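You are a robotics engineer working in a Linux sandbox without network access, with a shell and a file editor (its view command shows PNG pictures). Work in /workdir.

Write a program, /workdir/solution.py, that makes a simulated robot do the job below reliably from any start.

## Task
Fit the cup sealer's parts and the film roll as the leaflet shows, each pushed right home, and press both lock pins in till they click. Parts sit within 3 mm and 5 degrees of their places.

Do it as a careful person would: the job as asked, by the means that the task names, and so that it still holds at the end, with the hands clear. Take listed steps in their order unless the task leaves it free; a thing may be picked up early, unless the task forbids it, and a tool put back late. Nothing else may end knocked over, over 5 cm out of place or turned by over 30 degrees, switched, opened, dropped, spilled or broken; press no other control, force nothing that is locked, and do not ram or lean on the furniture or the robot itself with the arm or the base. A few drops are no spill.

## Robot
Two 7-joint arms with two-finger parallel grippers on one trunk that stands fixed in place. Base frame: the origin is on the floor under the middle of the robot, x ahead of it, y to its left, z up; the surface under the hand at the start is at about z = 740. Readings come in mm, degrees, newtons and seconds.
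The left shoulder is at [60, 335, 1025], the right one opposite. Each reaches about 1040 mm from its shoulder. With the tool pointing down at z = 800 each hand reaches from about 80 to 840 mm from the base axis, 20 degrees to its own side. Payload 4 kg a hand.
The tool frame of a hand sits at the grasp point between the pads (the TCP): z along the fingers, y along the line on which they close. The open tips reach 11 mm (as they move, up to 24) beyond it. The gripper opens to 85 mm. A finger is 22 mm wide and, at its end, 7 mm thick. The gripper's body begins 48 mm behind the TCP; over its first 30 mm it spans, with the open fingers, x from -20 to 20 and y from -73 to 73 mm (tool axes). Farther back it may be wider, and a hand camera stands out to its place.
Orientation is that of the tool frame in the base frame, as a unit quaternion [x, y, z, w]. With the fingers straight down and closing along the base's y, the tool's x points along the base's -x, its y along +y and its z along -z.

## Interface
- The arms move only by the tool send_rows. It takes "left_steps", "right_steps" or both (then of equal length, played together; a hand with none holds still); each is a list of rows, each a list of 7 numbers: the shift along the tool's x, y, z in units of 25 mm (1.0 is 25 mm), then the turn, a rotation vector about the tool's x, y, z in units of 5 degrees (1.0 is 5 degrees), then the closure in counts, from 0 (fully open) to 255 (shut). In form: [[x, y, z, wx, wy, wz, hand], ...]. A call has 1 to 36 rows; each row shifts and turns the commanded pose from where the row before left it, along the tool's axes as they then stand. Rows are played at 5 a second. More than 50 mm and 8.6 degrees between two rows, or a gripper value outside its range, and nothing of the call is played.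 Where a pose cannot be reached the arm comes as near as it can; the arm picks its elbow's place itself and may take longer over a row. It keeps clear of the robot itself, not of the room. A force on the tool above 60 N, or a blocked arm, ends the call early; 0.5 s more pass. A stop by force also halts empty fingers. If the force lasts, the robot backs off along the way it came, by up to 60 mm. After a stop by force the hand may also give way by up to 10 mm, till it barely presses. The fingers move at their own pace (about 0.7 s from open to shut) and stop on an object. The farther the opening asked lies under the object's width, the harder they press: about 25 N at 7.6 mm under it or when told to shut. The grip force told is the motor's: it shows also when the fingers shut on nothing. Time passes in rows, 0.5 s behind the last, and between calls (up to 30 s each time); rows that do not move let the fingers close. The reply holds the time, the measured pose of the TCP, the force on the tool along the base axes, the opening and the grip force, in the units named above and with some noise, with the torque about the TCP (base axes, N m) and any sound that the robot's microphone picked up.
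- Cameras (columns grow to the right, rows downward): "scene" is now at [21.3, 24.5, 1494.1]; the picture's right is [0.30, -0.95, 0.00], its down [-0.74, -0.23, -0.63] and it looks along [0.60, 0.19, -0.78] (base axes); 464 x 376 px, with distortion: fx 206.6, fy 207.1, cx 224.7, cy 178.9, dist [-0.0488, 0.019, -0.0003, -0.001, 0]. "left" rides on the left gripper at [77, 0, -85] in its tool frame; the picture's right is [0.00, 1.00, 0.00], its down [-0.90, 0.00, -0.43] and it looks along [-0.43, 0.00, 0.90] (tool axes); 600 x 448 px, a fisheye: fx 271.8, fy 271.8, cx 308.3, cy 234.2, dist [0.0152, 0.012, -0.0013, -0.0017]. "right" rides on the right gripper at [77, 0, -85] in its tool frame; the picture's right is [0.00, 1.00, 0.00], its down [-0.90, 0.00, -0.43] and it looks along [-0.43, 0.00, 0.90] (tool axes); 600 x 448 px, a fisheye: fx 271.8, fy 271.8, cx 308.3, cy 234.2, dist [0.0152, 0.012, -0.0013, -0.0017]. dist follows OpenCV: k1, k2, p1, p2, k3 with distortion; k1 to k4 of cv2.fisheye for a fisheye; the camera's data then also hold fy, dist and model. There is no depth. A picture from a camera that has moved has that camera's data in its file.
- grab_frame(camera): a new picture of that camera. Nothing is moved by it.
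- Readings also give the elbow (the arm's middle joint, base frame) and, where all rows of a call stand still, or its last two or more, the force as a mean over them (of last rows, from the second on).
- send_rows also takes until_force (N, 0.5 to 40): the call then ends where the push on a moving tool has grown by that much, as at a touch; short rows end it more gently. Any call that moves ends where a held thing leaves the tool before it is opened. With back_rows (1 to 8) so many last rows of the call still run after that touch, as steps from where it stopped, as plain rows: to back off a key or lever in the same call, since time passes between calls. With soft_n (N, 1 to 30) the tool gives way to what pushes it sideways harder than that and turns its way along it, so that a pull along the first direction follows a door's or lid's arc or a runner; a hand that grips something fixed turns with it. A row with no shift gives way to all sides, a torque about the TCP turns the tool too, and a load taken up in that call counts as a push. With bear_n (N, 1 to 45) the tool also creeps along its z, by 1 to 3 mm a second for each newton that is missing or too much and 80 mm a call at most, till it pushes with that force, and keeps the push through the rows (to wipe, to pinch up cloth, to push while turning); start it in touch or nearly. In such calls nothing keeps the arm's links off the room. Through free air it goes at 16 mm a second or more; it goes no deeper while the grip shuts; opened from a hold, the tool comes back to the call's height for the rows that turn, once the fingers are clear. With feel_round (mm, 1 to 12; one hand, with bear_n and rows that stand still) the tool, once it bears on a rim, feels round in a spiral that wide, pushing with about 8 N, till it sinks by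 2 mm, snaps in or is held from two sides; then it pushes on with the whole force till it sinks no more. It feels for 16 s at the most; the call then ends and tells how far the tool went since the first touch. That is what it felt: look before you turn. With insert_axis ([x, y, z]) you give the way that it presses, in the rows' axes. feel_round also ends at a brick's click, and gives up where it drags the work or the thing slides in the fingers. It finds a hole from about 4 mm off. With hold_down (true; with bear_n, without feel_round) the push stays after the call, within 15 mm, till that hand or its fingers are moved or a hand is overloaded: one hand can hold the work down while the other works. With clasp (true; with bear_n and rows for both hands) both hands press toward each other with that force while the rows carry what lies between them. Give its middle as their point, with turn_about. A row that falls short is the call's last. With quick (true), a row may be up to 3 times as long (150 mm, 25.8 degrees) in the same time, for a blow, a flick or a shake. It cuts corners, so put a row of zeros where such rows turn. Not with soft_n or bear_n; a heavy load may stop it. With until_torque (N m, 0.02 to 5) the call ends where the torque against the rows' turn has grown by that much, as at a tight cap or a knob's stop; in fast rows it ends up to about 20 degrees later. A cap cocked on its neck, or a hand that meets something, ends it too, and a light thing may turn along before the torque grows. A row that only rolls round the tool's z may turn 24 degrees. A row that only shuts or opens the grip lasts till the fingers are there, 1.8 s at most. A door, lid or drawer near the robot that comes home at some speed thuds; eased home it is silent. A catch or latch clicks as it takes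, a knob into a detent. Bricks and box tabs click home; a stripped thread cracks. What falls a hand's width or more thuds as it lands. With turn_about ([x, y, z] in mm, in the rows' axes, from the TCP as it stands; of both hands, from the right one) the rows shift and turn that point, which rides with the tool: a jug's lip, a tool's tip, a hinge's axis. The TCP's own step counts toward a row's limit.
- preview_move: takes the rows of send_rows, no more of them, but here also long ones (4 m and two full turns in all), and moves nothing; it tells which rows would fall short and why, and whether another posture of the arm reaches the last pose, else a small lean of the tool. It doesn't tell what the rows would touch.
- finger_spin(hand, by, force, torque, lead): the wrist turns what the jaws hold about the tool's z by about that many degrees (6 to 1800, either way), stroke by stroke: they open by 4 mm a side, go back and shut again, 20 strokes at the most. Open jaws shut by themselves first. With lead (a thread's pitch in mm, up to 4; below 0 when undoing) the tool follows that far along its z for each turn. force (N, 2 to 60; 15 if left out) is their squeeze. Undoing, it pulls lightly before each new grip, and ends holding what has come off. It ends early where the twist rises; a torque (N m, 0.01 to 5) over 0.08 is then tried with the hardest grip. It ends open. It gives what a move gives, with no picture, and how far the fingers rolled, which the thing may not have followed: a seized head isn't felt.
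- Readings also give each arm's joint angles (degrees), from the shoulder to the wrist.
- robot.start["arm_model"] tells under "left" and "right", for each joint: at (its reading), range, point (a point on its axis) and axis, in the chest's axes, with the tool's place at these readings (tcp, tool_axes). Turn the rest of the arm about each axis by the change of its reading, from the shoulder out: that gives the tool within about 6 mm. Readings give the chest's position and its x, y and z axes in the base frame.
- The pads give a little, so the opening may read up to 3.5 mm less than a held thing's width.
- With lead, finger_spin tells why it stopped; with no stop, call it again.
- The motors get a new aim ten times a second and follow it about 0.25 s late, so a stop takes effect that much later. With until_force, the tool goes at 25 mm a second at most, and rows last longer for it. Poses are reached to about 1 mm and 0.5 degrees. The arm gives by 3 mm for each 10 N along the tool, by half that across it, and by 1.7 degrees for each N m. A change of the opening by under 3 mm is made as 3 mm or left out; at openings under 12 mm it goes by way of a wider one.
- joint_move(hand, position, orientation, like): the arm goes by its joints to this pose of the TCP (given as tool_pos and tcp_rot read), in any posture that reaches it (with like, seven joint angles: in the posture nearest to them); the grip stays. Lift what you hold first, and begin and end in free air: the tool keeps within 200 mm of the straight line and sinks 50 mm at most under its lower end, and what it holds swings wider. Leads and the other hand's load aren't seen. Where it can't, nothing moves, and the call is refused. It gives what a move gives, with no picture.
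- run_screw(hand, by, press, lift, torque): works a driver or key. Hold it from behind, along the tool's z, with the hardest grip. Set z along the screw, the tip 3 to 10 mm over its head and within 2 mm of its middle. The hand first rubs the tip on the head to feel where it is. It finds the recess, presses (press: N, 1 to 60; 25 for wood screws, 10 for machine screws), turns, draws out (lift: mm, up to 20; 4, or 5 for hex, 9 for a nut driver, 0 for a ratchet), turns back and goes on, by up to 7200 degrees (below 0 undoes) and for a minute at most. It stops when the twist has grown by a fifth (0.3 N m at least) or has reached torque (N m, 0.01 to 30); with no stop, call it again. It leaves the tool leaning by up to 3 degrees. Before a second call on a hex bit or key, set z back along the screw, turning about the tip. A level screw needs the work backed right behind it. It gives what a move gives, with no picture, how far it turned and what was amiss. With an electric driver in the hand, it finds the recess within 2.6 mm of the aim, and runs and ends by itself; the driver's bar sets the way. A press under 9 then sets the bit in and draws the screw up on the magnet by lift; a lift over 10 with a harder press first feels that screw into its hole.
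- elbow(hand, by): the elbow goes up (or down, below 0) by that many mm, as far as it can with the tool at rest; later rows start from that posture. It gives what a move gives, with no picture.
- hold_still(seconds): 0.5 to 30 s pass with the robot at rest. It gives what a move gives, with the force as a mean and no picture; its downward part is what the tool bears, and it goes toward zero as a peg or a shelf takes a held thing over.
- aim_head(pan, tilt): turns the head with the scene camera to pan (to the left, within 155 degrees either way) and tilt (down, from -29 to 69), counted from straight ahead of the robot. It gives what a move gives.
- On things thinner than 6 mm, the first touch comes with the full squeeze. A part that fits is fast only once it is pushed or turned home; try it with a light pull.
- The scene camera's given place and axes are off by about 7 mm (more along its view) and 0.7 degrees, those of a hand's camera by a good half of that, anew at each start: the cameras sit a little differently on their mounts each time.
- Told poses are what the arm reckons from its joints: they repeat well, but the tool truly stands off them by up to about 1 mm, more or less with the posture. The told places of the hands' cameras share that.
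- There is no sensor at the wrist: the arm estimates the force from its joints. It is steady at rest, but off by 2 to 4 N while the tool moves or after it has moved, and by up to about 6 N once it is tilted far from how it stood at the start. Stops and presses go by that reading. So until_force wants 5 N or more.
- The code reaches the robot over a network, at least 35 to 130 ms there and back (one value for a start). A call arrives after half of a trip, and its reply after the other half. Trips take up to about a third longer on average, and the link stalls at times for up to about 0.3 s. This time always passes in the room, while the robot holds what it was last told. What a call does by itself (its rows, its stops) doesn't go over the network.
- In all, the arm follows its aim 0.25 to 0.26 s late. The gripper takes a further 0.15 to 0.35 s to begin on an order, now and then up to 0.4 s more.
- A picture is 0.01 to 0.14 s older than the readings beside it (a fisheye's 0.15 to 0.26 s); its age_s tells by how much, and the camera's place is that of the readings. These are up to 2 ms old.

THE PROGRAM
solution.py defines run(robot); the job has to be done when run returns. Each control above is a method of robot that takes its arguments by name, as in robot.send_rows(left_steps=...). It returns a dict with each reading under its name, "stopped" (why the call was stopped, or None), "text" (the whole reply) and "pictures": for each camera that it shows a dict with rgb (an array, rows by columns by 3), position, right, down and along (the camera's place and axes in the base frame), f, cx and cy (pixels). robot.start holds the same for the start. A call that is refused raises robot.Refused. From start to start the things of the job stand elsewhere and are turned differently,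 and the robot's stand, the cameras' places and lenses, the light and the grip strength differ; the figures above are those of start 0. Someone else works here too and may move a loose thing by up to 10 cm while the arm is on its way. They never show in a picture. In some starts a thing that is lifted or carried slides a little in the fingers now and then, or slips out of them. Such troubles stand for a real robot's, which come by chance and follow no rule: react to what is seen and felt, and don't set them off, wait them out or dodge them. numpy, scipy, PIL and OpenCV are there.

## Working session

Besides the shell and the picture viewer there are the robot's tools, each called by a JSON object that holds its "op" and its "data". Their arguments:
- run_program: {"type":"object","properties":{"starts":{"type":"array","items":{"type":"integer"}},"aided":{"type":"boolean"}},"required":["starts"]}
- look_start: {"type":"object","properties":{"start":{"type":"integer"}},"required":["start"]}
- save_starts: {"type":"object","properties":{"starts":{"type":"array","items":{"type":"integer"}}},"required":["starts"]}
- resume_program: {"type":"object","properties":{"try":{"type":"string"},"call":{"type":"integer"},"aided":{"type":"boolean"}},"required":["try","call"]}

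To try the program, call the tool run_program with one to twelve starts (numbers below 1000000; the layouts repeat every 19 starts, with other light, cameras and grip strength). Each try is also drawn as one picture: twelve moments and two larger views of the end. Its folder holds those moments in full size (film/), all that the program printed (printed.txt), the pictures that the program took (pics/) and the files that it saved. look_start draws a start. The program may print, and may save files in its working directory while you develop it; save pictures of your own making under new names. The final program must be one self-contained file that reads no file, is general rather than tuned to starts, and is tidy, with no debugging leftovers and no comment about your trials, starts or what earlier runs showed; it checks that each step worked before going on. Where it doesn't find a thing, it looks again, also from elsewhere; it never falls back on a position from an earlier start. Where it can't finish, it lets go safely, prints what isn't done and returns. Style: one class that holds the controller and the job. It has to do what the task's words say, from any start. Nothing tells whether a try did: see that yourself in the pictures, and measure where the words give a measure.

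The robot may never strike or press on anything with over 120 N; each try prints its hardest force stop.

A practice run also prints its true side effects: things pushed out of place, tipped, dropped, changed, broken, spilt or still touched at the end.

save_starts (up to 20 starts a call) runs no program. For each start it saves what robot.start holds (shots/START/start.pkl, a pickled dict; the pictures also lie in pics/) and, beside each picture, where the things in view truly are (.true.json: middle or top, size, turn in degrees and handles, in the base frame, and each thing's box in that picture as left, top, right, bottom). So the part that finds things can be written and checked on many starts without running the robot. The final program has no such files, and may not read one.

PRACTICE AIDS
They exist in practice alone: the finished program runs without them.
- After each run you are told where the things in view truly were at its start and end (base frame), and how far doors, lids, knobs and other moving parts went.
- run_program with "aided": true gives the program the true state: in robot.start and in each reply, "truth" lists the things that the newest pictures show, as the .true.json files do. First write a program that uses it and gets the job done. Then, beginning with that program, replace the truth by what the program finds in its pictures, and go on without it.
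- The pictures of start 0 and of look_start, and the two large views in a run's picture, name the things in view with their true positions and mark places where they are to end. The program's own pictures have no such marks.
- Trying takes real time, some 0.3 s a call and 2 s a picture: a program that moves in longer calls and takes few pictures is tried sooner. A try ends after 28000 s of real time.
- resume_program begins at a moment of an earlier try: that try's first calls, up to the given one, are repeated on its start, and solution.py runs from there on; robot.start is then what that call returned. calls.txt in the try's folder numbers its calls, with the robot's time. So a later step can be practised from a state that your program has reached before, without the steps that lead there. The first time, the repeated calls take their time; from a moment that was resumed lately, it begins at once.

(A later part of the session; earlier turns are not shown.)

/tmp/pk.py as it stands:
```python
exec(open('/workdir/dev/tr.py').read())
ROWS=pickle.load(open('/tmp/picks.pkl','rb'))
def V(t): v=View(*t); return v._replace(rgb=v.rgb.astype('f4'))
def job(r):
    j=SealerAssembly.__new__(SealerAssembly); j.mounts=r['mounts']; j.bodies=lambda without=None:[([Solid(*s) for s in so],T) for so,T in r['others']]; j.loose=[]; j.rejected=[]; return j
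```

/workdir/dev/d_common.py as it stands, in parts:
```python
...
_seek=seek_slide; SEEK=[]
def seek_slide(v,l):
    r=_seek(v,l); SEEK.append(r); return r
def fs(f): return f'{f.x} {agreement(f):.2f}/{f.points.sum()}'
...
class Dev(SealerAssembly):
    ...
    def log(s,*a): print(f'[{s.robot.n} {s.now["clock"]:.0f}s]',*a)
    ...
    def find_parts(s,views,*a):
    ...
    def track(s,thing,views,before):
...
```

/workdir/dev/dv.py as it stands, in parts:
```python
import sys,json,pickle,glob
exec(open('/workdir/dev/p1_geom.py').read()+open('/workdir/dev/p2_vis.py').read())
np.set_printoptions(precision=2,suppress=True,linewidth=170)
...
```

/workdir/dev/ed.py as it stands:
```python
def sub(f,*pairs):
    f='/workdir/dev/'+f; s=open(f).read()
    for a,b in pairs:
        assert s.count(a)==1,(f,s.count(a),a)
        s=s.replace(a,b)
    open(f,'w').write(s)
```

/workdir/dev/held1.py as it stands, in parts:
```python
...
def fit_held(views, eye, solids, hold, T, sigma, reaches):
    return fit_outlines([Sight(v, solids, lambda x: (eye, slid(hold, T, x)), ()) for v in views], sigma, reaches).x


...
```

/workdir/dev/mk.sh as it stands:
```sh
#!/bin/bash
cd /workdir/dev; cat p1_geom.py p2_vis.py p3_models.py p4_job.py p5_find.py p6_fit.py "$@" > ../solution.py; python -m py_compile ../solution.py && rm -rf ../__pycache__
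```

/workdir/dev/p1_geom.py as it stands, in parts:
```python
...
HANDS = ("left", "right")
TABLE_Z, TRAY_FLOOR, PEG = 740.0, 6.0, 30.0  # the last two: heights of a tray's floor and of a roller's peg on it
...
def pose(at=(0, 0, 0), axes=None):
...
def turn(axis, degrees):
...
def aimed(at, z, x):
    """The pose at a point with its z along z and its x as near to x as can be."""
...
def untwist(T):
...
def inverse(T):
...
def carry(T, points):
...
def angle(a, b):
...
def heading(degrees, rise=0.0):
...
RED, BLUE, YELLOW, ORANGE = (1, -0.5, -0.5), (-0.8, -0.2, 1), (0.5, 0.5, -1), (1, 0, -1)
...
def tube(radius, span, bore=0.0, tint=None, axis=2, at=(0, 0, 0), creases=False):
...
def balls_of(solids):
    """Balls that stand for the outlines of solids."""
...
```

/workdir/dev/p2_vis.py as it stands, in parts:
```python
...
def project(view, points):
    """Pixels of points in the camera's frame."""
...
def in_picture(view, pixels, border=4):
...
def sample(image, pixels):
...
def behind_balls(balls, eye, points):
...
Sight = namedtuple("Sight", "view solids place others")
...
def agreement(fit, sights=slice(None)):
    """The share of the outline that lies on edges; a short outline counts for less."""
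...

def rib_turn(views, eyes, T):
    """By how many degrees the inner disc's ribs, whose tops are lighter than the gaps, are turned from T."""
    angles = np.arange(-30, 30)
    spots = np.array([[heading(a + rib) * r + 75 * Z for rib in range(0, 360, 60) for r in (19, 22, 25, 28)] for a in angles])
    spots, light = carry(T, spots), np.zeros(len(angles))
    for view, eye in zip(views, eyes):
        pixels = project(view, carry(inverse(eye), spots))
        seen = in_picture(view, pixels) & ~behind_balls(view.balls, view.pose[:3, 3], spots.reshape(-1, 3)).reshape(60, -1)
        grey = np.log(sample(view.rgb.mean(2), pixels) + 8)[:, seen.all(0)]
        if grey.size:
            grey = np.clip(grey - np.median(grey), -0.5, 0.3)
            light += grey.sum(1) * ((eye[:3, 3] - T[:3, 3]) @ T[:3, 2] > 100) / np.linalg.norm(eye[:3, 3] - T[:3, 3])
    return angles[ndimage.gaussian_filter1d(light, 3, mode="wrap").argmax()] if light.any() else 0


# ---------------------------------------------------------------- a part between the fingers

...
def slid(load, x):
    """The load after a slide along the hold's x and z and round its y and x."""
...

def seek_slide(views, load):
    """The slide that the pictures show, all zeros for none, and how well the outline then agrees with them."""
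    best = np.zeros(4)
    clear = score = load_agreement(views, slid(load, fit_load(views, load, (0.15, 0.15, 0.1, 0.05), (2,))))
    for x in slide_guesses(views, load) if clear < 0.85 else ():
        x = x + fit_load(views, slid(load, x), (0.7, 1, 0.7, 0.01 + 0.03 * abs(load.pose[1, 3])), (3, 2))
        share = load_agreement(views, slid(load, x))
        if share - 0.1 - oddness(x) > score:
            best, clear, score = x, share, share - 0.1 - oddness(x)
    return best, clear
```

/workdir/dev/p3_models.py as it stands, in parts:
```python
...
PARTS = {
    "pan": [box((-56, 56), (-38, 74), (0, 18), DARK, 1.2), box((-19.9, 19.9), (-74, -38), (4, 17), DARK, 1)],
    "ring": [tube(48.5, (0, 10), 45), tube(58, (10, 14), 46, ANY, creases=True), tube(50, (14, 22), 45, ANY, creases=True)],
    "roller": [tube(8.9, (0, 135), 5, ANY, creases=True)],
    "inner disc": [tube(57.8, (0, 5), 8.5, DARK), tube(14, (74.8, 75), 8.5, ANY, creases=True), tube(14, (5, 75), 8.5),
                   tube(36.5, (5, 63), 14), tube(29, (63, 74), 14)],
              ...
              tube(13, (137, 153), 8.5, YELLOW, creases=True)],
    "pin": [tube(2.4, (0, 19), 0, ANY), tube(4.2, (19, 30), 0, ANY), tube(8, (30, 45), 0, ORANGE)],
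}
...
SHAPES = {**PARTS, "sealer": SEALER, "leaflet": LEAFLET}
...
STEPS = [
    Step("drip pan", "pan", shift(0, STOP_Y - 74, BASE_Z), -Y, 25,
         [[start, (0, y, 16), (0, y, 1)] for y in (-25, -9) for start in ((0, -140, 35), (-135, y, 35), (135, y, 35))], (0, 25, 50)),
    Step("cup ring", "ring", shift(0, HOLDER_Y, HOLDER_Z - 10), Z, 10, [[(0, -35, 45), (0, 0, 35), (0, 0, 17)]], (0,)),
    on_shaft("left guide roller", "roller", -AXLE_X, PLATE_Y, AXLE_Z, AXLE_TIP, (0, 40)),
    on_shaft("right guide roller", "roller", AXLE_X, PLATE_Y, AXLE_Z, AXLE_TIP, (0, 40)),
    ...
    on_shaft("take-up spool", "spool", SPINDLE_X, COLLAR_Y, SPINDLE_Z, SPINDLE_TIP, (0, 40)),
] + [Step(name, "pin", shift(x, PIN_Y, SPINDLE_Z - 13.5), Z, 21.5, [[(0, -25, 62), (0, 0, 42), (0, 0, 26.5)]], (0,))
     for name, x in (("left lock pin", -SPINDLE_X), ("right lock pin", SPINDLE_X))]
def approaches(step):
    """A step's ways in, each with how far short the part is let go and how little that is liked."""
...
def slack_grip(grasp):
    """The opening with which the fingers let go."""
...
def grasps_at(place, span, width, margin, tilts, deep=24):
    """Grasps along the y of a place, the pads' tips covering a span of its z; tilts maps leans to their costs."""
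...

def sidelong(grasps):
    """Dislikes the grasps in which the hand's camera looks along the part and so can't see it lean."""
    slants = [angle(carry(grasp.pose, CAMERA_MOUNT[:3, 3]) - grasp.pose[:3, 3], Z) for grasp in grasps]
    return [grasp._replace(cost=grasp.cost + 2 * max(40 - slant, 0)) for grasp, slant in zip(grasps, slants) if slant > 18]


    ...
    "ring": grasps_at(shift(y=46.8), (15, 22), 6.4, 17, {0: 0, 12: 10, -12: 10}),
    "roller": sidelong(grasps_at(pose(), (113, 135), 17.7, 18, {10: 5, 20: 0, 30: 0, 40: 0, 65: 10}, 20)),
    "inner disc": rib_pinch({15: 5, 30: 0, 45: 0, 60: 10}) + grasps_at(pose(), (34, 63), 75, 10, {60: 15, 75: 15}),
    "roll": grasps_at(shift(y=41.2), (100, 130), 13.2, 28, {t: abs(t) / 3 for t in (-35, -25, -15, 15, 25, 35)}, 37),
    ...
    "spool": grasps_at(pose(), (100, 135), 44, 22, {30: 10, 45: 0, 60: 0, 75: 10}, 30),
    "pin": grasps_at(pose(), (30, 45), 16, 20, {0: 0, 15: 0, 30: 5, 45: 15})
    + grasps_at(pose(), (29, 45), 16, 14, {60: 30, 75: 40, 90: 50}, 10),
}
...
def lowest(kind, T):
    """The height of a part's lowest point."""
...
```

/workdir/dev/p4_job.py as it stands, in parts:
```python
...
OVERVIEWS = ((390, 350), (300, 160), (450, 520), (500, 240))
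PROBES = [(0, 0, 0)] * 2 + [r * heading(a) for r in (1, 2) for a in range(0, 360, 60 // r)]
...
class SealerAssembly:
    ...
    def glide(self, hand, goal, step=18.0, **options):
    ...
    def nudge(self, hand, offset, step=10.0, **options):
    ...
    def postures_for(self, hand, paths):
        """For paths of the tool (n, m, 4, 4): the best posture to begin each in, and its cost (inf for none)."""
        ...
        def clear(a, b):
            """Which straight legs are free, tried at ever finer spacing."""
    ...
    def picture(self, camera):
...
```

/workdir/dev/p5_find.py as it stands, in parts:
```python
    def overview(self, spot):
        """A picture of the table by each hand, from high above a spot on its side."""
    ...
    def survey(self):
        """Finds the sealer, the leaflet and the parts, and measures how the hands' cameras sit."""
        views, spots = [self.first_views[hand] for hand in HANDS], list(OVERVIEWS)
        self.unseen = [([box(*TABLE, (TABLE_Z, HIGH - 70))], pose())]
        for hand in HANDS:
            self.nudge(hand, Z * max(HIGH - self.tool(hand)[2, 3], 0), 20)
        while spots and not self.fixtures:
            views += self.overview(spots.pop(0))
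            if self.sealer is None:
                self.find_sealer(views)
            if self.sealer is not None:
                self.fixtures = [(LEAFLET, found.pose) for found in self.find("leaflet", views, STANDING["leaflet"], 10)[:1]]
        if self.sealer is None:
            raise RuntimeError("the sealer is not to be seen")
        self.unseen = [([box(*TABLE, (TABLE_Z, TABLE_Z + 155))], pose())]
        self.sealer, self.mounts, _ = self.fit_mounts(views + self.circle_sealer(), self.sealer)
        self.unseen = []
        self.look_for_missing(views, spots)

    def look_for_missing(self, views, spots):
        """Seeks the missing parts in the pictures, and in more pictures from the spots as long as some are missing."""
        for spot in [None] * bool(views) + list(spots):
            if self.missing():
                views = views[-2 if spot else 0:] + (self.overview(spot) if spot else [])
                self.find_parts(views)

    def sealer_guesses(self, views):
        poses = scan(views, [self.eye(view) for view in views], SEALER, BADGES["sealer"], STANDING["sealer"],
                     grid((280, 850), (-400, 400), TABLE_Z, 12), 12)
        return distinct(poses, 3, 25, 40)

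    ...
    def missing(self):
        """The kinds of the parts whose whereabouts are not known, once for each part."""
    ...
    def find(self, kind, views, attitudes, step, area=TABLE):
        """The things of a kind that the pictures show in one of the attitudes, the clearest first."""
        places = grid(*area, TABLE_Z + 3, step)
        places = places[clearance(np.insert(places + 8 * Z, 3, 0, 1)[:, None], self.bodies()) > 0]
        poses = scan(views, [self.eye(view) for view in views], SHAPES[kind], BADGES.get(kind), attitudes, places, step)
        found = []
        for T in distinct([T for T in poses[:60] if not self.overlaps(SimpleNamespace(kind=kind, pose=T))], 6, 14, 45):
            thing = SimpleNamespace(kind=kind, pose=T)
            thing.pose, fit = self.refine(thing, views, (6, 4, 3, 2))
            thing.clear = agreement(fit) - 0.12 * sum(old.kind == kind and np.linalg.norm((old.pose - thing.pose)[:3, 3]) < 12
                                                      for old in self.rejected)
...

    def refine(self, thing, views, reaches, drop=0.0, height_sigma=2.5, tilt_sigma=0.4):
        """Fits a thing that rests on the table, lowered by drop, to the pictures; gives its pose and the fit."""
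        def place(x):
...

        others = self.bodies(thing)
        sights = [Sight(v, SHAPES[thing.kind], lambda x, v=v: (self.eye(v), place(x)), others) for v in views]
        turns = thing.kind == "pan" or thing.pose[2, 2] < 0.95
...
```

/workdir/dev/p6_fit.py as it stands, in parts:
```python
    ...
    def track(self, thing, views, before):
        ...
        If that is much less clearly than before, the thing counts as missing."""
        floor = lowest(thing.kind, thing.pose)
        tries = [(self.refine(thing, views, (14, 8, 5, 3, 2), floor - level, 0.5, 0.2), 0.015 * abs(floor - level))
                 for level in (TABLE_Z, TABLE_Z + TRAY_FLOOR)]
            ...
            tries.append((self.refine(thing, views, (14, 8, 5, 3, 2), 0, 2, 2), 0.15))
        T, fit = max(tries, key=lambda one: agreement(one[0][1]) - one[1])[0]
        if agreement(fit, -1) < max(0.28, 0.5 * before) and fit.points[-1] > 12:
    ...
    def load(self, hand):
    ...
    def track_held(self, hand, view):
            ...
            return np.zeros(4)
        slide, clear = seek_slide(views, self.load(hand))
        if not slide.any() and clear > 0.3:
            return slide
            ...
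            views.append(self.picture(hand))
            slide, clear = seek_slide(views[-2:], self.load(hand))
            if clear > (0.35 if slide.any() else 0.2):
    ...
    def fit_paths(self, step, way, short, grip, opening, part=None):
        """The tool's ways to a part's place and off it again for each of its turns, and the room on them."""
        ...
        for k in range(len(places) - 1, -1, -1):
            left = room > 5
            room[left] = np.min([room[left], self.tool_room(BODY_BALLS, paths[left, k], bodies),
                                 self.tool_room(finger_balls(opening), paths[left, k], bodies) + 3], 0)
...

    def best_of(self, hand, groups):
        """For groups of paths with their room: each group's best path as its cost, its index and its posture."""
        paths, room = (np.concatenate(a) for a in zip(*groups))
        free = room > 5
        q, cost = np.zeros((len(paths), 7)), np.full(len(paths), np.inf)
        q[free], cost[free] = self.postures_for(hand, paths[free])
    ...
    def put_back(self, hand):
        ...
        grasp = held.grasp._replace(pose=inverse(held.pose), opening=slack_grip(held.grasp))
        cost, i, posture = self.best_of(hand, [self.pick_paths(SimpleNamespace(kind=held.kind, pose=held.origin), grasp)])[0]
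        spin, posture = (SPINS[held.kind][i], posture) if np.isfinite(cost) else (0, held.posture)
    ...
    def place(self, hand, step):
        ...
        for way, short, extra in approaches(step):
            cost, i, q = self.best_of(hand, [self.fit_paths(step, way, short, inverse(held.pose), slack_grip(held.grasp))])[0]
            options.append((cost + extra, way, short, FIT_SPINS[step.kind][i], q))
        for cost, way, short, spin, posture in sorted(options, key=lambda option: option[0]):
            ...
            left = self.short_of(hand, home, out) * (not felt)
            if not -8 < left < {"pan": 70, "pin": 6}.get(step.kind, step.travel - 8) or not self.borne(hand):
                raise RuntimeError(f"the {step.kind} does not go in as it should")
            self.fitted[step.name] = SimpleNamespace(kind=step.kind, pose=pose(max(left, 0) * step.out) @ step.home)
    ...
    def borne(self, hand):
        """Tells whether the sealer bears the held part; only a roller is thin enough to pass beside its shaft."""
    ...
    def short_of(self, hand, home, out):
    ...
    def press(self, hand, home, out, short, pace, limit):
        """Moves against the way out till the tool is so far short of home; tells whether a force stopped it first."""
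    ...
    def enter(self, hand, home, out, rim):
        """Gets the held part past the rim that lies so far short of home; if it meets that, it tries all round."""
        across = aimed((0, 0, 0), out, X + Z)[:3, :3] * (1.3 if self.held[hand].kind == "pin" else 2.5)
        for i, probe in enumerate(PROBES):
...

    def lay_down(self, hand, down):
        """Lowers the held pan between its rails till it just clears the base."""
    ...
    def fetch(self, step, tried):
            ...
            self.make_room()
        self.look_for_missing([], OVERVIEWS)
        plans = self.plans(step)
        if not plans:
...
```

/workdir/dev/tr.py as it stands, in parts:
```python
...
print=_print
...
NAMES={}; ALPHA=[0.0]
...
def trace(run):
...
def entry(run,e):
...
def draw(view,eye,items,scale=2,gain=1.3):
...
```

```bash
cd /workdir/dev; export OMP_NUM_THREADS=1 OPENBLAS_NUM_THREADS=1
cat > /tmp/p5.py <<'E'
exec(open('/tmp/pk.py').read())
for r in [r for r in ROWS if r['kind']=='inner disc']:
    vs=[V(v) for v in r['views']]; t=r['true']; T=pose((*t['centre'][:2],746))@turn(Z,t['yaw'])
    yaw=lambda P:(untwist(P)[5]-t['yaw']+30)%60-30
    print(r['run'][4:],'slant',[int(angle(e[:3,3]-carry(T,(0,0,75)),Z)) for e in r['eyes']],'before',[int(yaw(P)) for P in r['poses']],'single',[rib_turn([v],[e],T) for v,e in zip(vs,r['eyes'])],'all',rib_turn(vs,r['eyes'],T))
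E
python3 /tmp/p5.py
cat > /tmp/p6.py <<'E'
exec(open('/workdir/dev/tr.py').read())
for run,k in (('016_start39',0),('016_start41',0),('016_start47',0)):
    E=[e for e in trace(run) if e[0]=='track_held' and e[1]['held'][e[2][0]][1]['kind']=='roll']
    name,j,(h,view)=entry(run,E[k]); held=j.held[h]; step=STEPS[5]
    x,c=seek_slide([view],j.load(h))
    for nm,P in (('nominal',inverse(held.grasp.pose)),('settled',held.pose),('slid',slid(j.load(h),x).pose)):
        way,short,extra=list(approaches(step))[-1]
        paths,room=j.fit_paths(step,way,short,inverse(P),slack_grip(held.grasp)); q,cost=j.postures_for(h,paths)
        print(run,nm,untwist(held.grasp.pose@P),' '.join(f'{r:.1f}{"*" if np.isfinite(c) else ""}' for r,c in zip(room,cost) if r>0))
E
python3 /tmp/p6.py
```

```text
start38 slant [56, 73, 84] before [0, 0, 0] single [np.int64(-1), np.int64(0), 0] all 0
start39 slant [57, 73, 83] before [0, 0, 0] single [np.int64(1), np.int64(1), 0] all 1
start41 slant [58, 75, 86] before [-1, 0, 0] single [np.int64(1), np.int64(1), 0] all 1
start45 slant [57, 74, 85] before [0, 0, 0] single [np.int64(-1), np.int64(0), 0] all 0
start46 slant [56, 73, 85] before [0, 0, 0] single [np.int64(1), np.int64(0), 0] all 0
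start47 slant [11, 15, 19] before [-1, -1, 0] single [np.int64(0), np.int64(0), np.int64(5)] all 2
start49 slant [12, 16, 21] before [0, 0, 0] single [np.int64(0), np.int64(0), np.int64(0)] all 0
start49 slant [21, 28] before [0, 0] single [np.int64(1), np.int64(28)] all -22
start49 slant [21] before [-20] single [np.int64(0)] all 0
start49 slant [13, 17, 21] before [0, 0, 0] single [np.int64(0), np.int64(-2), np.int64(4)] all 1
start50 slant [55, 72, 83] before [0, 0, 0] single [np.int64(1), np.int64(1), 0] all 1
start56 slant [58, 73, 84] before [-1, -1, -1] single [np.int64(1), np.int64(0), 0] all 0
016_start39 nominal [ 0.  0. -0.  0.  0.  0.] 6.1 6.1 6.1 6.1 6.1 6.1 6.1 6.1 6.1 2.7 2.3 1.9 6.1 6.1 6.1 6.1 6.1* 6.1 6.1 6.1 6.1 6.1
016_start39 settled [-1.2 -0.  -0.8 -0.   0.2  0. ] 6.0 6.0 6.0 6.0 6.0 6.0 6.0 6.0 6.0 3.2 3.1 2.2 6.0 6.0 6.0 6.0 6.0* 6.0 6.0 6.0 6.0 6.0
016_start39 slid [-1.2 -0.  -0.8 -0.   0.2  0. ] 6.0 6.0 6.0 6.0 6.0 6.0 6.0 6.0 6.0 3.2 3.1 2.2 6.0 6.0 6.0 6.0 6.0* 6.0 6.0 6.0 6.0 6.0
016_start41 nominal [-0.  0.  0.  0.  0.  0.] 6.1* 6.1* 6.1* 6.1* 6.1 6.1 6.1 6.1 6.1 6.1 6.1 6.1 6.1 6.1 6.1 6.1 6.1 0.8 6.1* 6.1*
016_start41 settled [ 0.5 -0.1  0.4 -0.1 -0.1 -0. ] 5.6* 5.6* 5.6* 5.6* 5.6 5.6 5.6 5.6 5.6 5.6 5.6 5.6 5.6 5.6 5.6 5.6 5.6 0.6 5.6* 5.6*
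016_start41 slid [ 0.5 -0.1  0.4 -0.1 -0.1 -0. ] 5.6* 5.6* 5.6* 5.6* 5.6 5.6 5.6 5.6 5.6 5.6 5.6 5.6 5.6 5.6 5.6 5.6 5.6 0.6 5.6* 5.6*
016_start47 nominal [-0.  0.  0.  0.  0.  0.] 6.1* 6.1* 6.1* 6.1* 6.1* 6.1* 6.1* 6.1 6.1 6.1 6.1 6.1 6.1 6.1 6.1 6.1* 6.1 0.8 6.1 6.1*
016_start47 settled [ 1.2 -0.2  0.8 -0.1  0.1  0. ] 4.7* 4.7* 4.7* 4.7* 4.7* 4.7* 4.7* 4.7 4.7 4.7 4.7 4.7 4.7 4.7 4.7 4.7* 0.5 4.7 0.2 4.7 4.7*
016_start47 slid [ 0.7 -0.5  0.8 -0.3  0.4  0. ] 4.5* 4.5* 4.5* 4.5* 4.5* 4.5* 4.5* 4.5 4.5 4.5 4.5 4.5 4.5 4.5 4.5 4.5* 1.0 4.5 0.5 4.5 4.5*
```

```bash
cd /workdir/dev; export OMP_NUM_THREADS=1 OPENBLAS_NUM_THREADS=1; cat > /tmp/p7.py <<'E'
exec(open('/tmp/pk.py').read())
R=[r for r in ROWS if r['kind']=='inner disc']; ims=[]
for i,k in ((7,0),(7,1),(9,2),(5,2),(0,0),(0,1)):
    r=R[i]; v=V(r['views'][k]); t=r['true']; T=pose((*t['centre'][:2],746))@turn(Z,t['yaw'])
    c=project(v,carry(inverse(r['eyes'][k])@T,(0,0,60))).astype(int); Rr=100
    im=draw(v,r['eyes'][k],[],scale=1,gain=1.8); im=cv2.copyMakeBorder(im,Rr,Rr,Rr,Rr,0)[c[1]:c[1]+2*Rr,c[0]:c[0]+2*Rr]
    ims.append(cv2.resize(im,(400,400),interpolation=cv2.INTER_CUBIC))
cv2.imwrite('/tmp/ribs.png',np.vstack([np.hstack(ims[:3]),np.hstack(ims[3:6])]))
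E
python3 /tmp/p7.py; ls -la /tmp/ribs.png
```

```text
-rw-r--r-- 1 agent agent 1151646 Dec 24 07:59 /tmp/ribs.png
```

View /tmp/ribs.png

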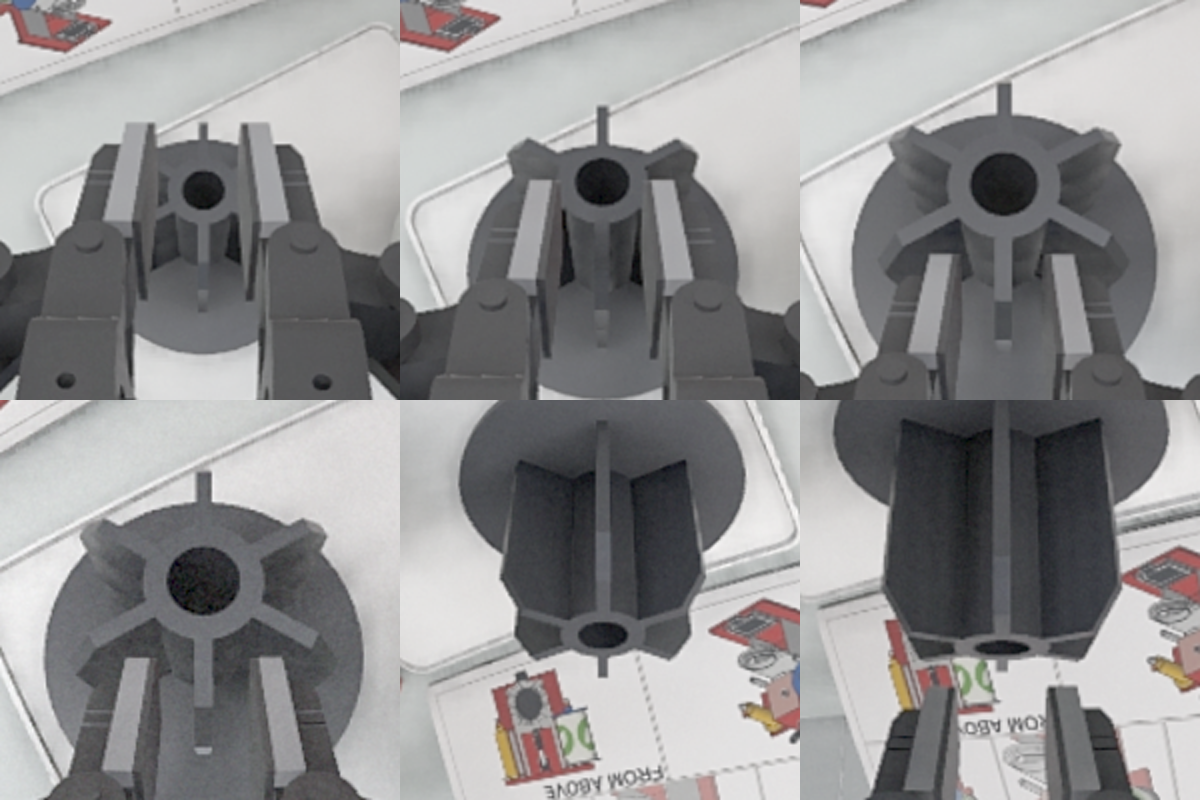

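```bash
cd /workdir/dev; export OMP_NUM_THREADS=1 OPENBLAS_NUM_THREADS=1; cat > /tmp/e4.py <<'E'
from ed import sub
s=open('/workdir/dev/p2_vis.py').read()
sub('p2_vis.py',
(s[s.index('def rib_turn('):s.index('# ---------------------------------------------------------------- a part between')],
'''def rib_turn(views, eyes, T):
    """By how many degrees the inner disc's ribs are turned from T; their tops are as grey as the top of its hub."""
    angles = np.arange(-30, 30)
    spots = np.array([[heading(a + rib) * r + 75 * Z for r in (11.3, 19, 22, 25, 28) for rib in range(0, 360, 60)] for a in angles])
    spots, unlike = carry(T, spots), np.zeros(len(angles))
    for view, eye in zip(views, eyes):
        pixels = project(view, carry(inverse(eye), spots))
        seen = in_picture(view, pixels) & ~behind_balls(view.balls, view.pose[:3, 3], spots.reshape(-1, 3)).reshape(60, -1)
        grey = np.log(sample(view.rgb.mean(2), pixels) + 8)
        if seen[:, :6].any() and (eye[:3, 3] - T[:3, 3]) @ T[:3, 2] > 100:
            off = np.abs(grey[:, 6:] - np.median(grey[:, :6][seen[:, :6]]))
            unlike += np.minimum(off, 0.3)[:, seen[:, 6:].all(0)].sum(1) / np.linalg.norm(eye[:3, 3] - T[:3, 3])
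    return angles[ndimage.gaussian_filter1d(unlike, 3, mode="wrap").argmin()] if unlike.any() else 0


'''))
E
PYTHONPATH=. python3 /tmp/e4.py; python3 pick_data.py 012 016; sed -i "s/\[rib_turn(\[v\],\[e\],T) for/[int(rib_turn([v],[e],T)) for/" /tmp/p5.py; python3 /tmp/p5.py | cut -c1-110
cat > /tmp/p8.py <<'E'
exec(open('/workdir/dev/tr.py').read())
out=[]
for d in sorted(glob.glob('/workdir/runs/01[26]_start*')):
    run=os.path.basename(d); e=[e for e in trace(run) if e[0]=='find_parts'][0]; name,j,(views,)=entry(run,e)
    n=int(run.split('start')[1])%19
    t=[t for f in glob.glob(f'/workdir/shots/{n}/pics/*.true.json') for q in [json.load(open(f))] for t in (q['things'] if isinstance(q,dict) else q) if t['name']=='inner reel disc'][0]
    T=pose((*t['centre'][:2],746))@turn(Z,t['yaw']); out.append(int(rib_turn(views,[j.eye(v) for v in views],T))); NAMES.clear()
print('survey',out)
E
python3 /tmp/p8.py
```

```text
93
start19 slant [56, 73, 84] before [0, 0, 0] single [-1, 2, 0] all 0
start23 slant [57, 74, 86] before [0, 0, 0] single [0, 0, 0] all 0
start25 slant [56, 72, 83] before [1, 0, 0] single [-1, 1, 0] all 0
start25 slant [13, 17, 22] before [-1, 0, 0] single [-10, 0, 0] all 0
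start29 slant [57, 73, 84] before [0, -1, 0] single [-1, -2, 0] all -1
start32 slant [66, 86, 97] before [0, 0, 0] single [0, 0, 0] all 0
start32 slant [57] before [-29] single [0] all 0
start32 slant [57, 74, 85] before [3, 0, 0] single [0, 0, 0] all 0
start33 slant [66, 86, 98] before [0, 0, 0] single [0, 0, 0] all 0
start33 slant [66] before [-29] single [0] all 0
start33 slant [20, 26] before [1, 0] single [0, 0] all 0
start33 slant [19] before [-21] single [-1] all -1
start33 slant [19, 26] before [0, 0] single [0, 0] all 0
start33 slant [19] before [-21] single [-1] all -1
start33 slant [19, 26] before [0, 0] single [0, 1] all 1
start33 slant [66] before [-15] single [0] all 0
start35 slant [11, 15, 19] before [-1, 0, 0] single [0, 0, 1] all 0
start36 slant [57, 74, 84] before [0, 0, 0] single [-1, -1, 0] all -1
start38 slant [56, 73, 84] before [0, 0, 0] single [0, 0, 0] all 0
start39 slant [57, 73, 83] before [0, 0, 0] single [0, 0, 0] all 0
start41 slant [58, 75, 86] before [-1, 0, 0] single [0, 1, 0] all 1
start45 slant [57, 74, 85] before [0, 0, 0] single [0, 1, 0] all 1
start46 slant [56, 73, 85] before [0, 0, 0] single [0, 2, 0] all 1
start47 slant [11, 15, 19] before [-1, -1, 0] single [0, -1, 0] all 0
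start49 slant [12, 16, 21] before [0, 0, 0] single [1, 1, 1] all 1
start49 slant [21, 28] before [0, 0] single [0, -1] all 0
start49 slant [21] before [-20] single [0] all 0
start49 slant [13, 17, 21] before [0, 0, 0] single [0, -1, -1] all -1
start50 slant [55, 72, 83] before [0, 0, 0] single [0, 0, 0] all 0
start56 slant [58, 73, 84] before [-1, -1, -1] single [0, 0, 0] all 0
survey [0, 0, 0, 1, -1, 1, 0, 0, -1, -1, -1, 0, 0, 0, -1, -3, 0, 0, 0, 0, 0, 0, 0, 0]
```

```bash
cd /workdir/dev; export OMP_NUM_THREADS=1 OPENBLAS_NUM_THREADS=1; cat > /tmp/e5.py <<'E'
from ed import sub
sub('p2_vis.py',
('''def seek_slide(views, load):
    """The slide that the pictures show, all zeros for none, and how well the outline then agrees with them."""''',
'''def seek_slide(views, load, least):
    """The slide that the pictures show, zeros if it moves no point by least, and how well the outline agrees with them."""'''),
('''    return best, clear
''','''    moved = balls_of(load.solids)[:, :3]
    moved = carry(slid(load, best).pose, moved) - carry(load.pose, moved)
    return best * (np.linalg.norm(moved, axis=1).max() > least), clear
'''))
sub('p3_models.py',
('tube(8, (30, 45), 0, ORANGE)],','tube(8.05, (30, 43.6), 0, ORANGE), tube(6.4, (43.6, 45))],'),
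('''def sidelong(grasps):
    """Dislikes the grasps in which the hand's camera looks along the part and so can't see it lean."""''',
'''def sidelong(grasps, wanted):
    """Dislikes the grasps in which the hand's camera looks more nearly along the part than wanted."""'''),
('2 * max(40 - slant, 0)','2 * max(wanted - slant, 0)'),
('{10: 5, 20: 0, 30: 0, 40: 0, 65: 10}, 20)),','{10: 5, 20: 0, 30: 0, 40: 0, 65: 10}, 20), 40),'),
(' + grasps_at(pose(), (34, 63), 75, 10, {60: 15, 75: 15}),',','),
('''    "pin": grasps_at(pose(), (30, 45), 16, 20, {0: 0, 15: 0, 30: 5, 45: 15})
    + grasps_at(pose(), (29, 45), 16, 14, {60: 30, 75: 40, 90: 50}, 10),''',
'''    "pin": sidelong(grasps_at(pose(), (30, 45), 16, 20, {0: 0, 15: 0, 30: 5, 45: 15}), 55)
    + grasps_at(pose(), (21, 45), 16, 8, {60: 80, 75: 55, 90: 30, 105: 35}, 10),'''),
('''[[(0, -25, 62), (0, 0, 42), (0, 0, 26.5)]], (0,))''','''[[(0, -25, 62), (0, 0, 42), (0, 0, 26.5)]], (0, 5))'''))
s=open('/workdir/dev/p5_find.py').read()
sub('p5_find.py',
('''        self.look_for_missing(views, spots)
''','''        self.find_parts(views)
        self.look_for_missing(views[-2:], spots)
'''),
(s[s.index('        """Seeks the missing parts in the pictures, and'):s.index('    def sealer_guesses(')],
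'''        """As long as parts are missing, seeks them in the pictures together with new ones from spot after spot."""
        new = []
        for spot in spots:
            if self.missing():
                new = new[-2:] + self.overview(spot)
                self.find_parts(views + new)

'''),
('''    def refine(self, thing, views, reaches, drop=0.0, height_sigma=2.5, tilt_sigma=0.4):''',
 '''    def refine(self, thing, solids, views, reaches, drop=0.0, height_sigma=2.5, tilt_sigma=0.4):'''),
('Sight(v, SHAPES[thing.kind], lambda','Sight(v, solids, lambda'),
('self.refine(thing, views, (6, 4, 3, 2))','self.refine(thing, SHAPES[kind], views, (6, 4, 3, 2))'))
s=open('/workdir/dev/p6_fit.py').read()
sub('p6_fit.py',
(s[s.index('        floor = lowest(thing.kind, thing.pose)\n        tries'):s.index('        T, fit = max(tries')],
'''        floor, upright, reaches = lowest(thing.kind, thing.pose), thing.pose[2, 2] > 0.9, (14, 8, 5, 3, 2)
        solids = PARTS[thing.kind][2 * (upright and thing.kind == "pin"):]  # its shank then mirrors the table
        tries = [(self.refine(thing, solids, views, reaches, floor - level, 0.5, 0.2), 0.015 * abs(floor - level) / len(views))
                 for level in (TABLE_Z, TABLE_Z + TRAY_FLOOR)]
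        if not (upright and thing.kind in ("roller", "pin")):
            tries.append((self.refine(thing, solids, views, reaches, 0, 2, 2), 0.15))
'''),
('''        slide, clear = seek_slide(views, self.load(hand))
''','''        least = 7 if held.kind == "pan" else 3
        slide, clear = seek_slide(views, self.load(hand), least)
'''),
('seek_slide(views[-2:], self.load(hand))','seek_slide(views[-2:], self.load(hand), least)'),
('            left = room > 5\n','            left = room > 2\n'),
('    def best_of(self, hand, groups):','    def best_of(self, hand, groups, least=5):'),
('        free = room > 5\n','        free = room > least\n'),
('pose=held.origin), grasp)])[0]','pose=held.origin), grasp)], 2)[0]'),
('''            cost, i, q = self.best_of(hand, [self.fit_paths(step, way, short, inverse(held.pose), slack_grip(held.grasp))])[0]
''','''            cost, i, q = self.best_of(hand, [self.fit_paths(step, way, short, inverse(held.pose), slack_grip(held.grasp))], 2)[0]
'''),
('''            if not -8 < left < {"pan": 70, "pin": 6}.get(step.kind, step.travel - 8) or not self.borne(hand):
''','''            least, most = {"pan": (-8, 70), "pin": (-np.inf, 10)}.get(step.kind, (-8, step.travel - 8))
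            if not (least < left < most and self.borne(hand)):
'''),
(s[s.index('        across = aimed((0, 0, 0), out, X + Z)'):s.index('    def lay_down(')],
'''        spacing, depth, enough = (1.3, 12, 12) if self.held[hand].kind == "pin" else (2.5, 7, 5)
        across = aimed((0, 0, 0), out, X + Z)[:3, :3] * spacing
        for i, probe in enumerate(PROBES):
            if i > 1:
                self.nudge(hand, 3.5 * out)
                self.glide(hand, pose(across @ probe + out * max(self.short_of(hand, home, out), rim - 2)) @ home, 4)
            if not self.press(hand, home, out, rim - depth, 1 if i else 1.5, 6) or self.short_of(hand, home, out) < rim - enough:
                return True
        return False

'''),
('''        self.look_for_missing([], OVERVIEWS)
''','''        if self.missing():
            self.look_for_missing([self.picture(hand) for hand in HANDS], OVERVIEWS)
'''))
sub('d_common.py',('def seek_slide(v,l):\n    r=_seek(v,l)','def seek_slide(v,l,m):\n    r=_seek(v,l,m)'))
E
PYTHONPATH=. python3 /tmp/e5.py && ./mk.sh d_common.py; cat > /tmp/p9.py <<'E'
exec(open('/tmp/pk.py').read())
for r in [r for r in ROWS if r['kind']=='pin']:
    j=job(r); vs=[V(v) for v in r['views']]; t=r['true']; th=SimpleNamespace(kind='pin',pose=r['poses'][0]); c=0; out=''
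    if t['tilt']<5 and th.pose[2,2]>.9: th.pose=pose((*th.pose[:2,3],743))
    try:
        for k in range(len(vs)):
            c=j.track(th,vs[:k+1],c); out+=f" {t['centre']-carry(th.pose,(0,0,22.5))}{c:.2f}"
    except RuntimeError: out+=' lost'
    print(r['run'][9:],t['tilt'],'L' if th.pose[2,2]<.9 else 'S',int(angle(r['eyes'][-1][:3,3]-carry(th.pose,(0,0,38)),Z)),out.replace('  ',' '),[round(agreement(f),2) for f in FITS[-3:]] if t['tilt']>5 else '')
E
python3 /tmp/p9.py | cut -c1-150
```

```text
19 0 S 6  [-1. -0.8 -0.5]0.76 [-0.9 -0.5 -0.5]0.85 [-0.7 -0.4 -0.5]0.88 
23 0 S 21  [ 0.5 0.6 -0.5]0.50 [ 0.1 0.5 -0.5]0.75 [ 0.1 0.6 -0.5]0.88 
23 0 S 48  [-0.5 0.1 -0.5]0.83 [-0.5 0.1 -0.4]0.79 [-0.4 0.1 -0.4]0.86 
29 0 S 20  [-2.9 -0.9 5.5]0.71 [-2.9 -1.  5.5]0.74 [-1.2 0.3 -0.5]0.88 
29 0 S 7  [-2.5 0.7 5.5]0.76 [-2.3 0.6 -0.5]0.85 [-2.2 0.6 -0.5]0.87 
36 0 S 61  [-0.5 -0.9 -0.5]0.83 [-0.4 -0.7 -0.5]0.87 [-0.4 -0.7 -0.4]0.77 
36 0 S 74  [-0.5 -0.1 -0.5]0.85 [-0.6 -0.2 -0.4]0.82 [-0.7 -0.2 -0.4]0.79 
36 0 S 61  [-0.1 -1.1 -0.5]0.83 [-0.1 -1. -0.5]0.87 [-0.1 -0.9 -0.4]0.79 
38 0 S 6  [-0.9 -2.7 -6.5]0.55 [-0.9 -2.5 -0.5]0.56 [ 0.3 -0.1 -6.4]0.85 
38 0 S 6  [ 0.3 -2.7 5.5]0.57 [-0.3 -0.1 -0.5]0.86 [-0.2 -0.2 -0.6]0.88 
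39 0 S 48  [ 0.8 -0.2 -0.5]0.83 [ 0.8 -0.3 -0.6]0.86 [ 0.9 -0.4 -0.6]0.71 
39 90 L 17  [-2.2 -2.1 5.4]0.67 [-2.5 -1.8 5.5]0.50 [np.float64(0.57), np.float64(0.57), np.float64(0.57)]
39 90 L 34  [-2.3 -1.3 5.5]0.61 [-2.5 -1.3 5.4]0.60 [ 0.6 -1. -0.5]0.67 [np.float64(0.52), np.float64(0.66), np.float64(0.55)]
39 90 L 15  [-2.6 -0.8 5.5]0.63 [-2.6 -0.9 5.4]0.70 [np.float64(0.71), np.float64(0.57), np.float64(0.69)]
39 90 L 15  [-2.8 -0.9 5.5]0.69 [-1.4 -0.7 -0.5]0.50 [np.float64(0.54), np.float64(0.59), np.float64(0.54)]
39 90 L 47  [3.2 0.1 5.4]0.77 [-0.5 -0.4 -0.5]0.82 [-0.5 -0.1 -0.5]0.77 [np.float64(0.62), np.float64(0.79), np.float64(0.81)]
39 90 L 49  [-24.6 -10.9 -0.5]0.39 [-27.2 -14.7  5.4]0.40 lost [np.float64(0.31), np.float64(0.33), np.float64(0.35)]
39 90 L 20  [-22. -10.1  5.5]0.42 lost [np.float64(0.3), np.float64(0.28), np.float64(0.29)]
39 90 L 33  [-24.5 -11.9 -0.5]0.44 lost [np.float64(0.34), np.float64(0.35), np.float64(0.37)]
39 1 S 12  lost 
39 90 L 16  [-19.6 -12.3  5.5]0.42 [-19.6 -12.3  5.5]0.35 [np.float64(0.4), np.float64(0.23), np.float64(0.4)]
39 90 L 49  [ 0.5 -1.7 -0.5]0.75 [ 0.6 -1.7 -0.5]0.78 lost [np.float64(0.53), np.float64(0.58), np.float64(0.58)]
41 0 S 21  [ 0.7 -0.1 -0.5]0.48 [ 0.6 -0.2 -0.5]0.67 [ 0.8 -0.2 -0.5]0.80 
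41 0 S 62  [-0.5 0.8 -0.5]0.78 [-0.5 0.8 -0.5]0.86 [-0.4 0.8 -0.4]0.79 
45 0 S 19  [-1.7 1.1 -6.5]0.64 [-0.1 0.7 -0.5]0.78 [-0.1 0.7 -0.5]0.88 
45 0 S 19  [ 0.6 0.3 -0.5]0.57 [ 0.7 0.3 -0.5]0.78 [ 0.8 0.3 -0.5]0.84 
46 0 S 21  [-0.1 0.1 -0.5]0.59 [-0.2 0.1 -0.5]0.82 [-0.3 0. -0.6]0.79 
46 0 S 61  [-0.4 0.5 -0.5]0.85 [-0.5 0.5 -0.6]0.88 [-0.5 0.4 -0.5]0.74 
47 0 S 49  [2.5 0.8 5.5]0.83 [-0.4 -0. -0.4]0.84 [-0.3 -0. -0.4]0.89 
47 90 S 29  lost [np.float64(0.93), np.float64(0.0), np.float64(0.0)]
47 90 S 22  [-11.5  4.6 -8.5]0.36 [-13.1  1.4 -8.5]0.32 lost [np.float64(0.26), np.float64(0.28), np.float64(0.22)]
47 0 S 60  [ 1.2 1.2 -0.5]0.83 [ 1.3 1.3 -0.5]0.88 [ 1.3 1.4 -0.5]0.77 
47 90 S 49  lost [np.float64(0.51), np.float64(0.12), np.float64(0.07)]
47 90 S 8  [-14.8  2.5 -8.5]0.67 [-15.  3.1 -8.5]0.54 [-15.1  2.5 -8.5]0.52 [np.float64(0.46), np.float64(0.59), np.float64(0.46)]
47 90 S 7  [-13.4 -1.7 -8.5]0.52 [-14.2 -2.2 -8.5]0.52 [-14.2 -2.3 -8.5]0.43 [np.float64(0.48), np.float64(0.56), np.float64(0.47)]
47 90 L 20  [-2.2 -0.9 5.5]0.64 [-2.7 -0.7 5.4]0.52 [-0.5 -0.8 -0.6]0.50 [np.float64(0.5), np.float64(0.54), np.float64(0.52)]
49 0 S 46  [1.7 2.2 5.5]0.82 [-0. -0.2 -0.5]0.86 [-0.1 -0.3 -0.5]0.88 
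49 0 S 59  [-0.3 -0.7 -0.5]0.83 [-0.3 -0.6 -0.4]0.86 [-0.2 -0.5 -0.5]0.76 
50 0 S 48  [ 0.7 -0.5 -0.5]0.74 [ 0.5 -0.6 -0.5]0.76 [ 0.4 -0.6 -0.6]0.69 
50 0 S 48  [ 1. -0.5 -0.5]0.83 [ 1. -0.7 -0.6]0.88 [ 1.1 -0.7 -0.7]0.83 
56 0 S 20  [0. 1. 5.5]0.76 [0.1 1.2 5.5]0.79 [-0.7 -0. -0.5]0.87 
56 0 S 20  [ 0.1 0.4 -0.5]0.67 [ 0.1 0.4 -0.5]0.78 [ 0.1 0.4 -0.5]0.87 
```

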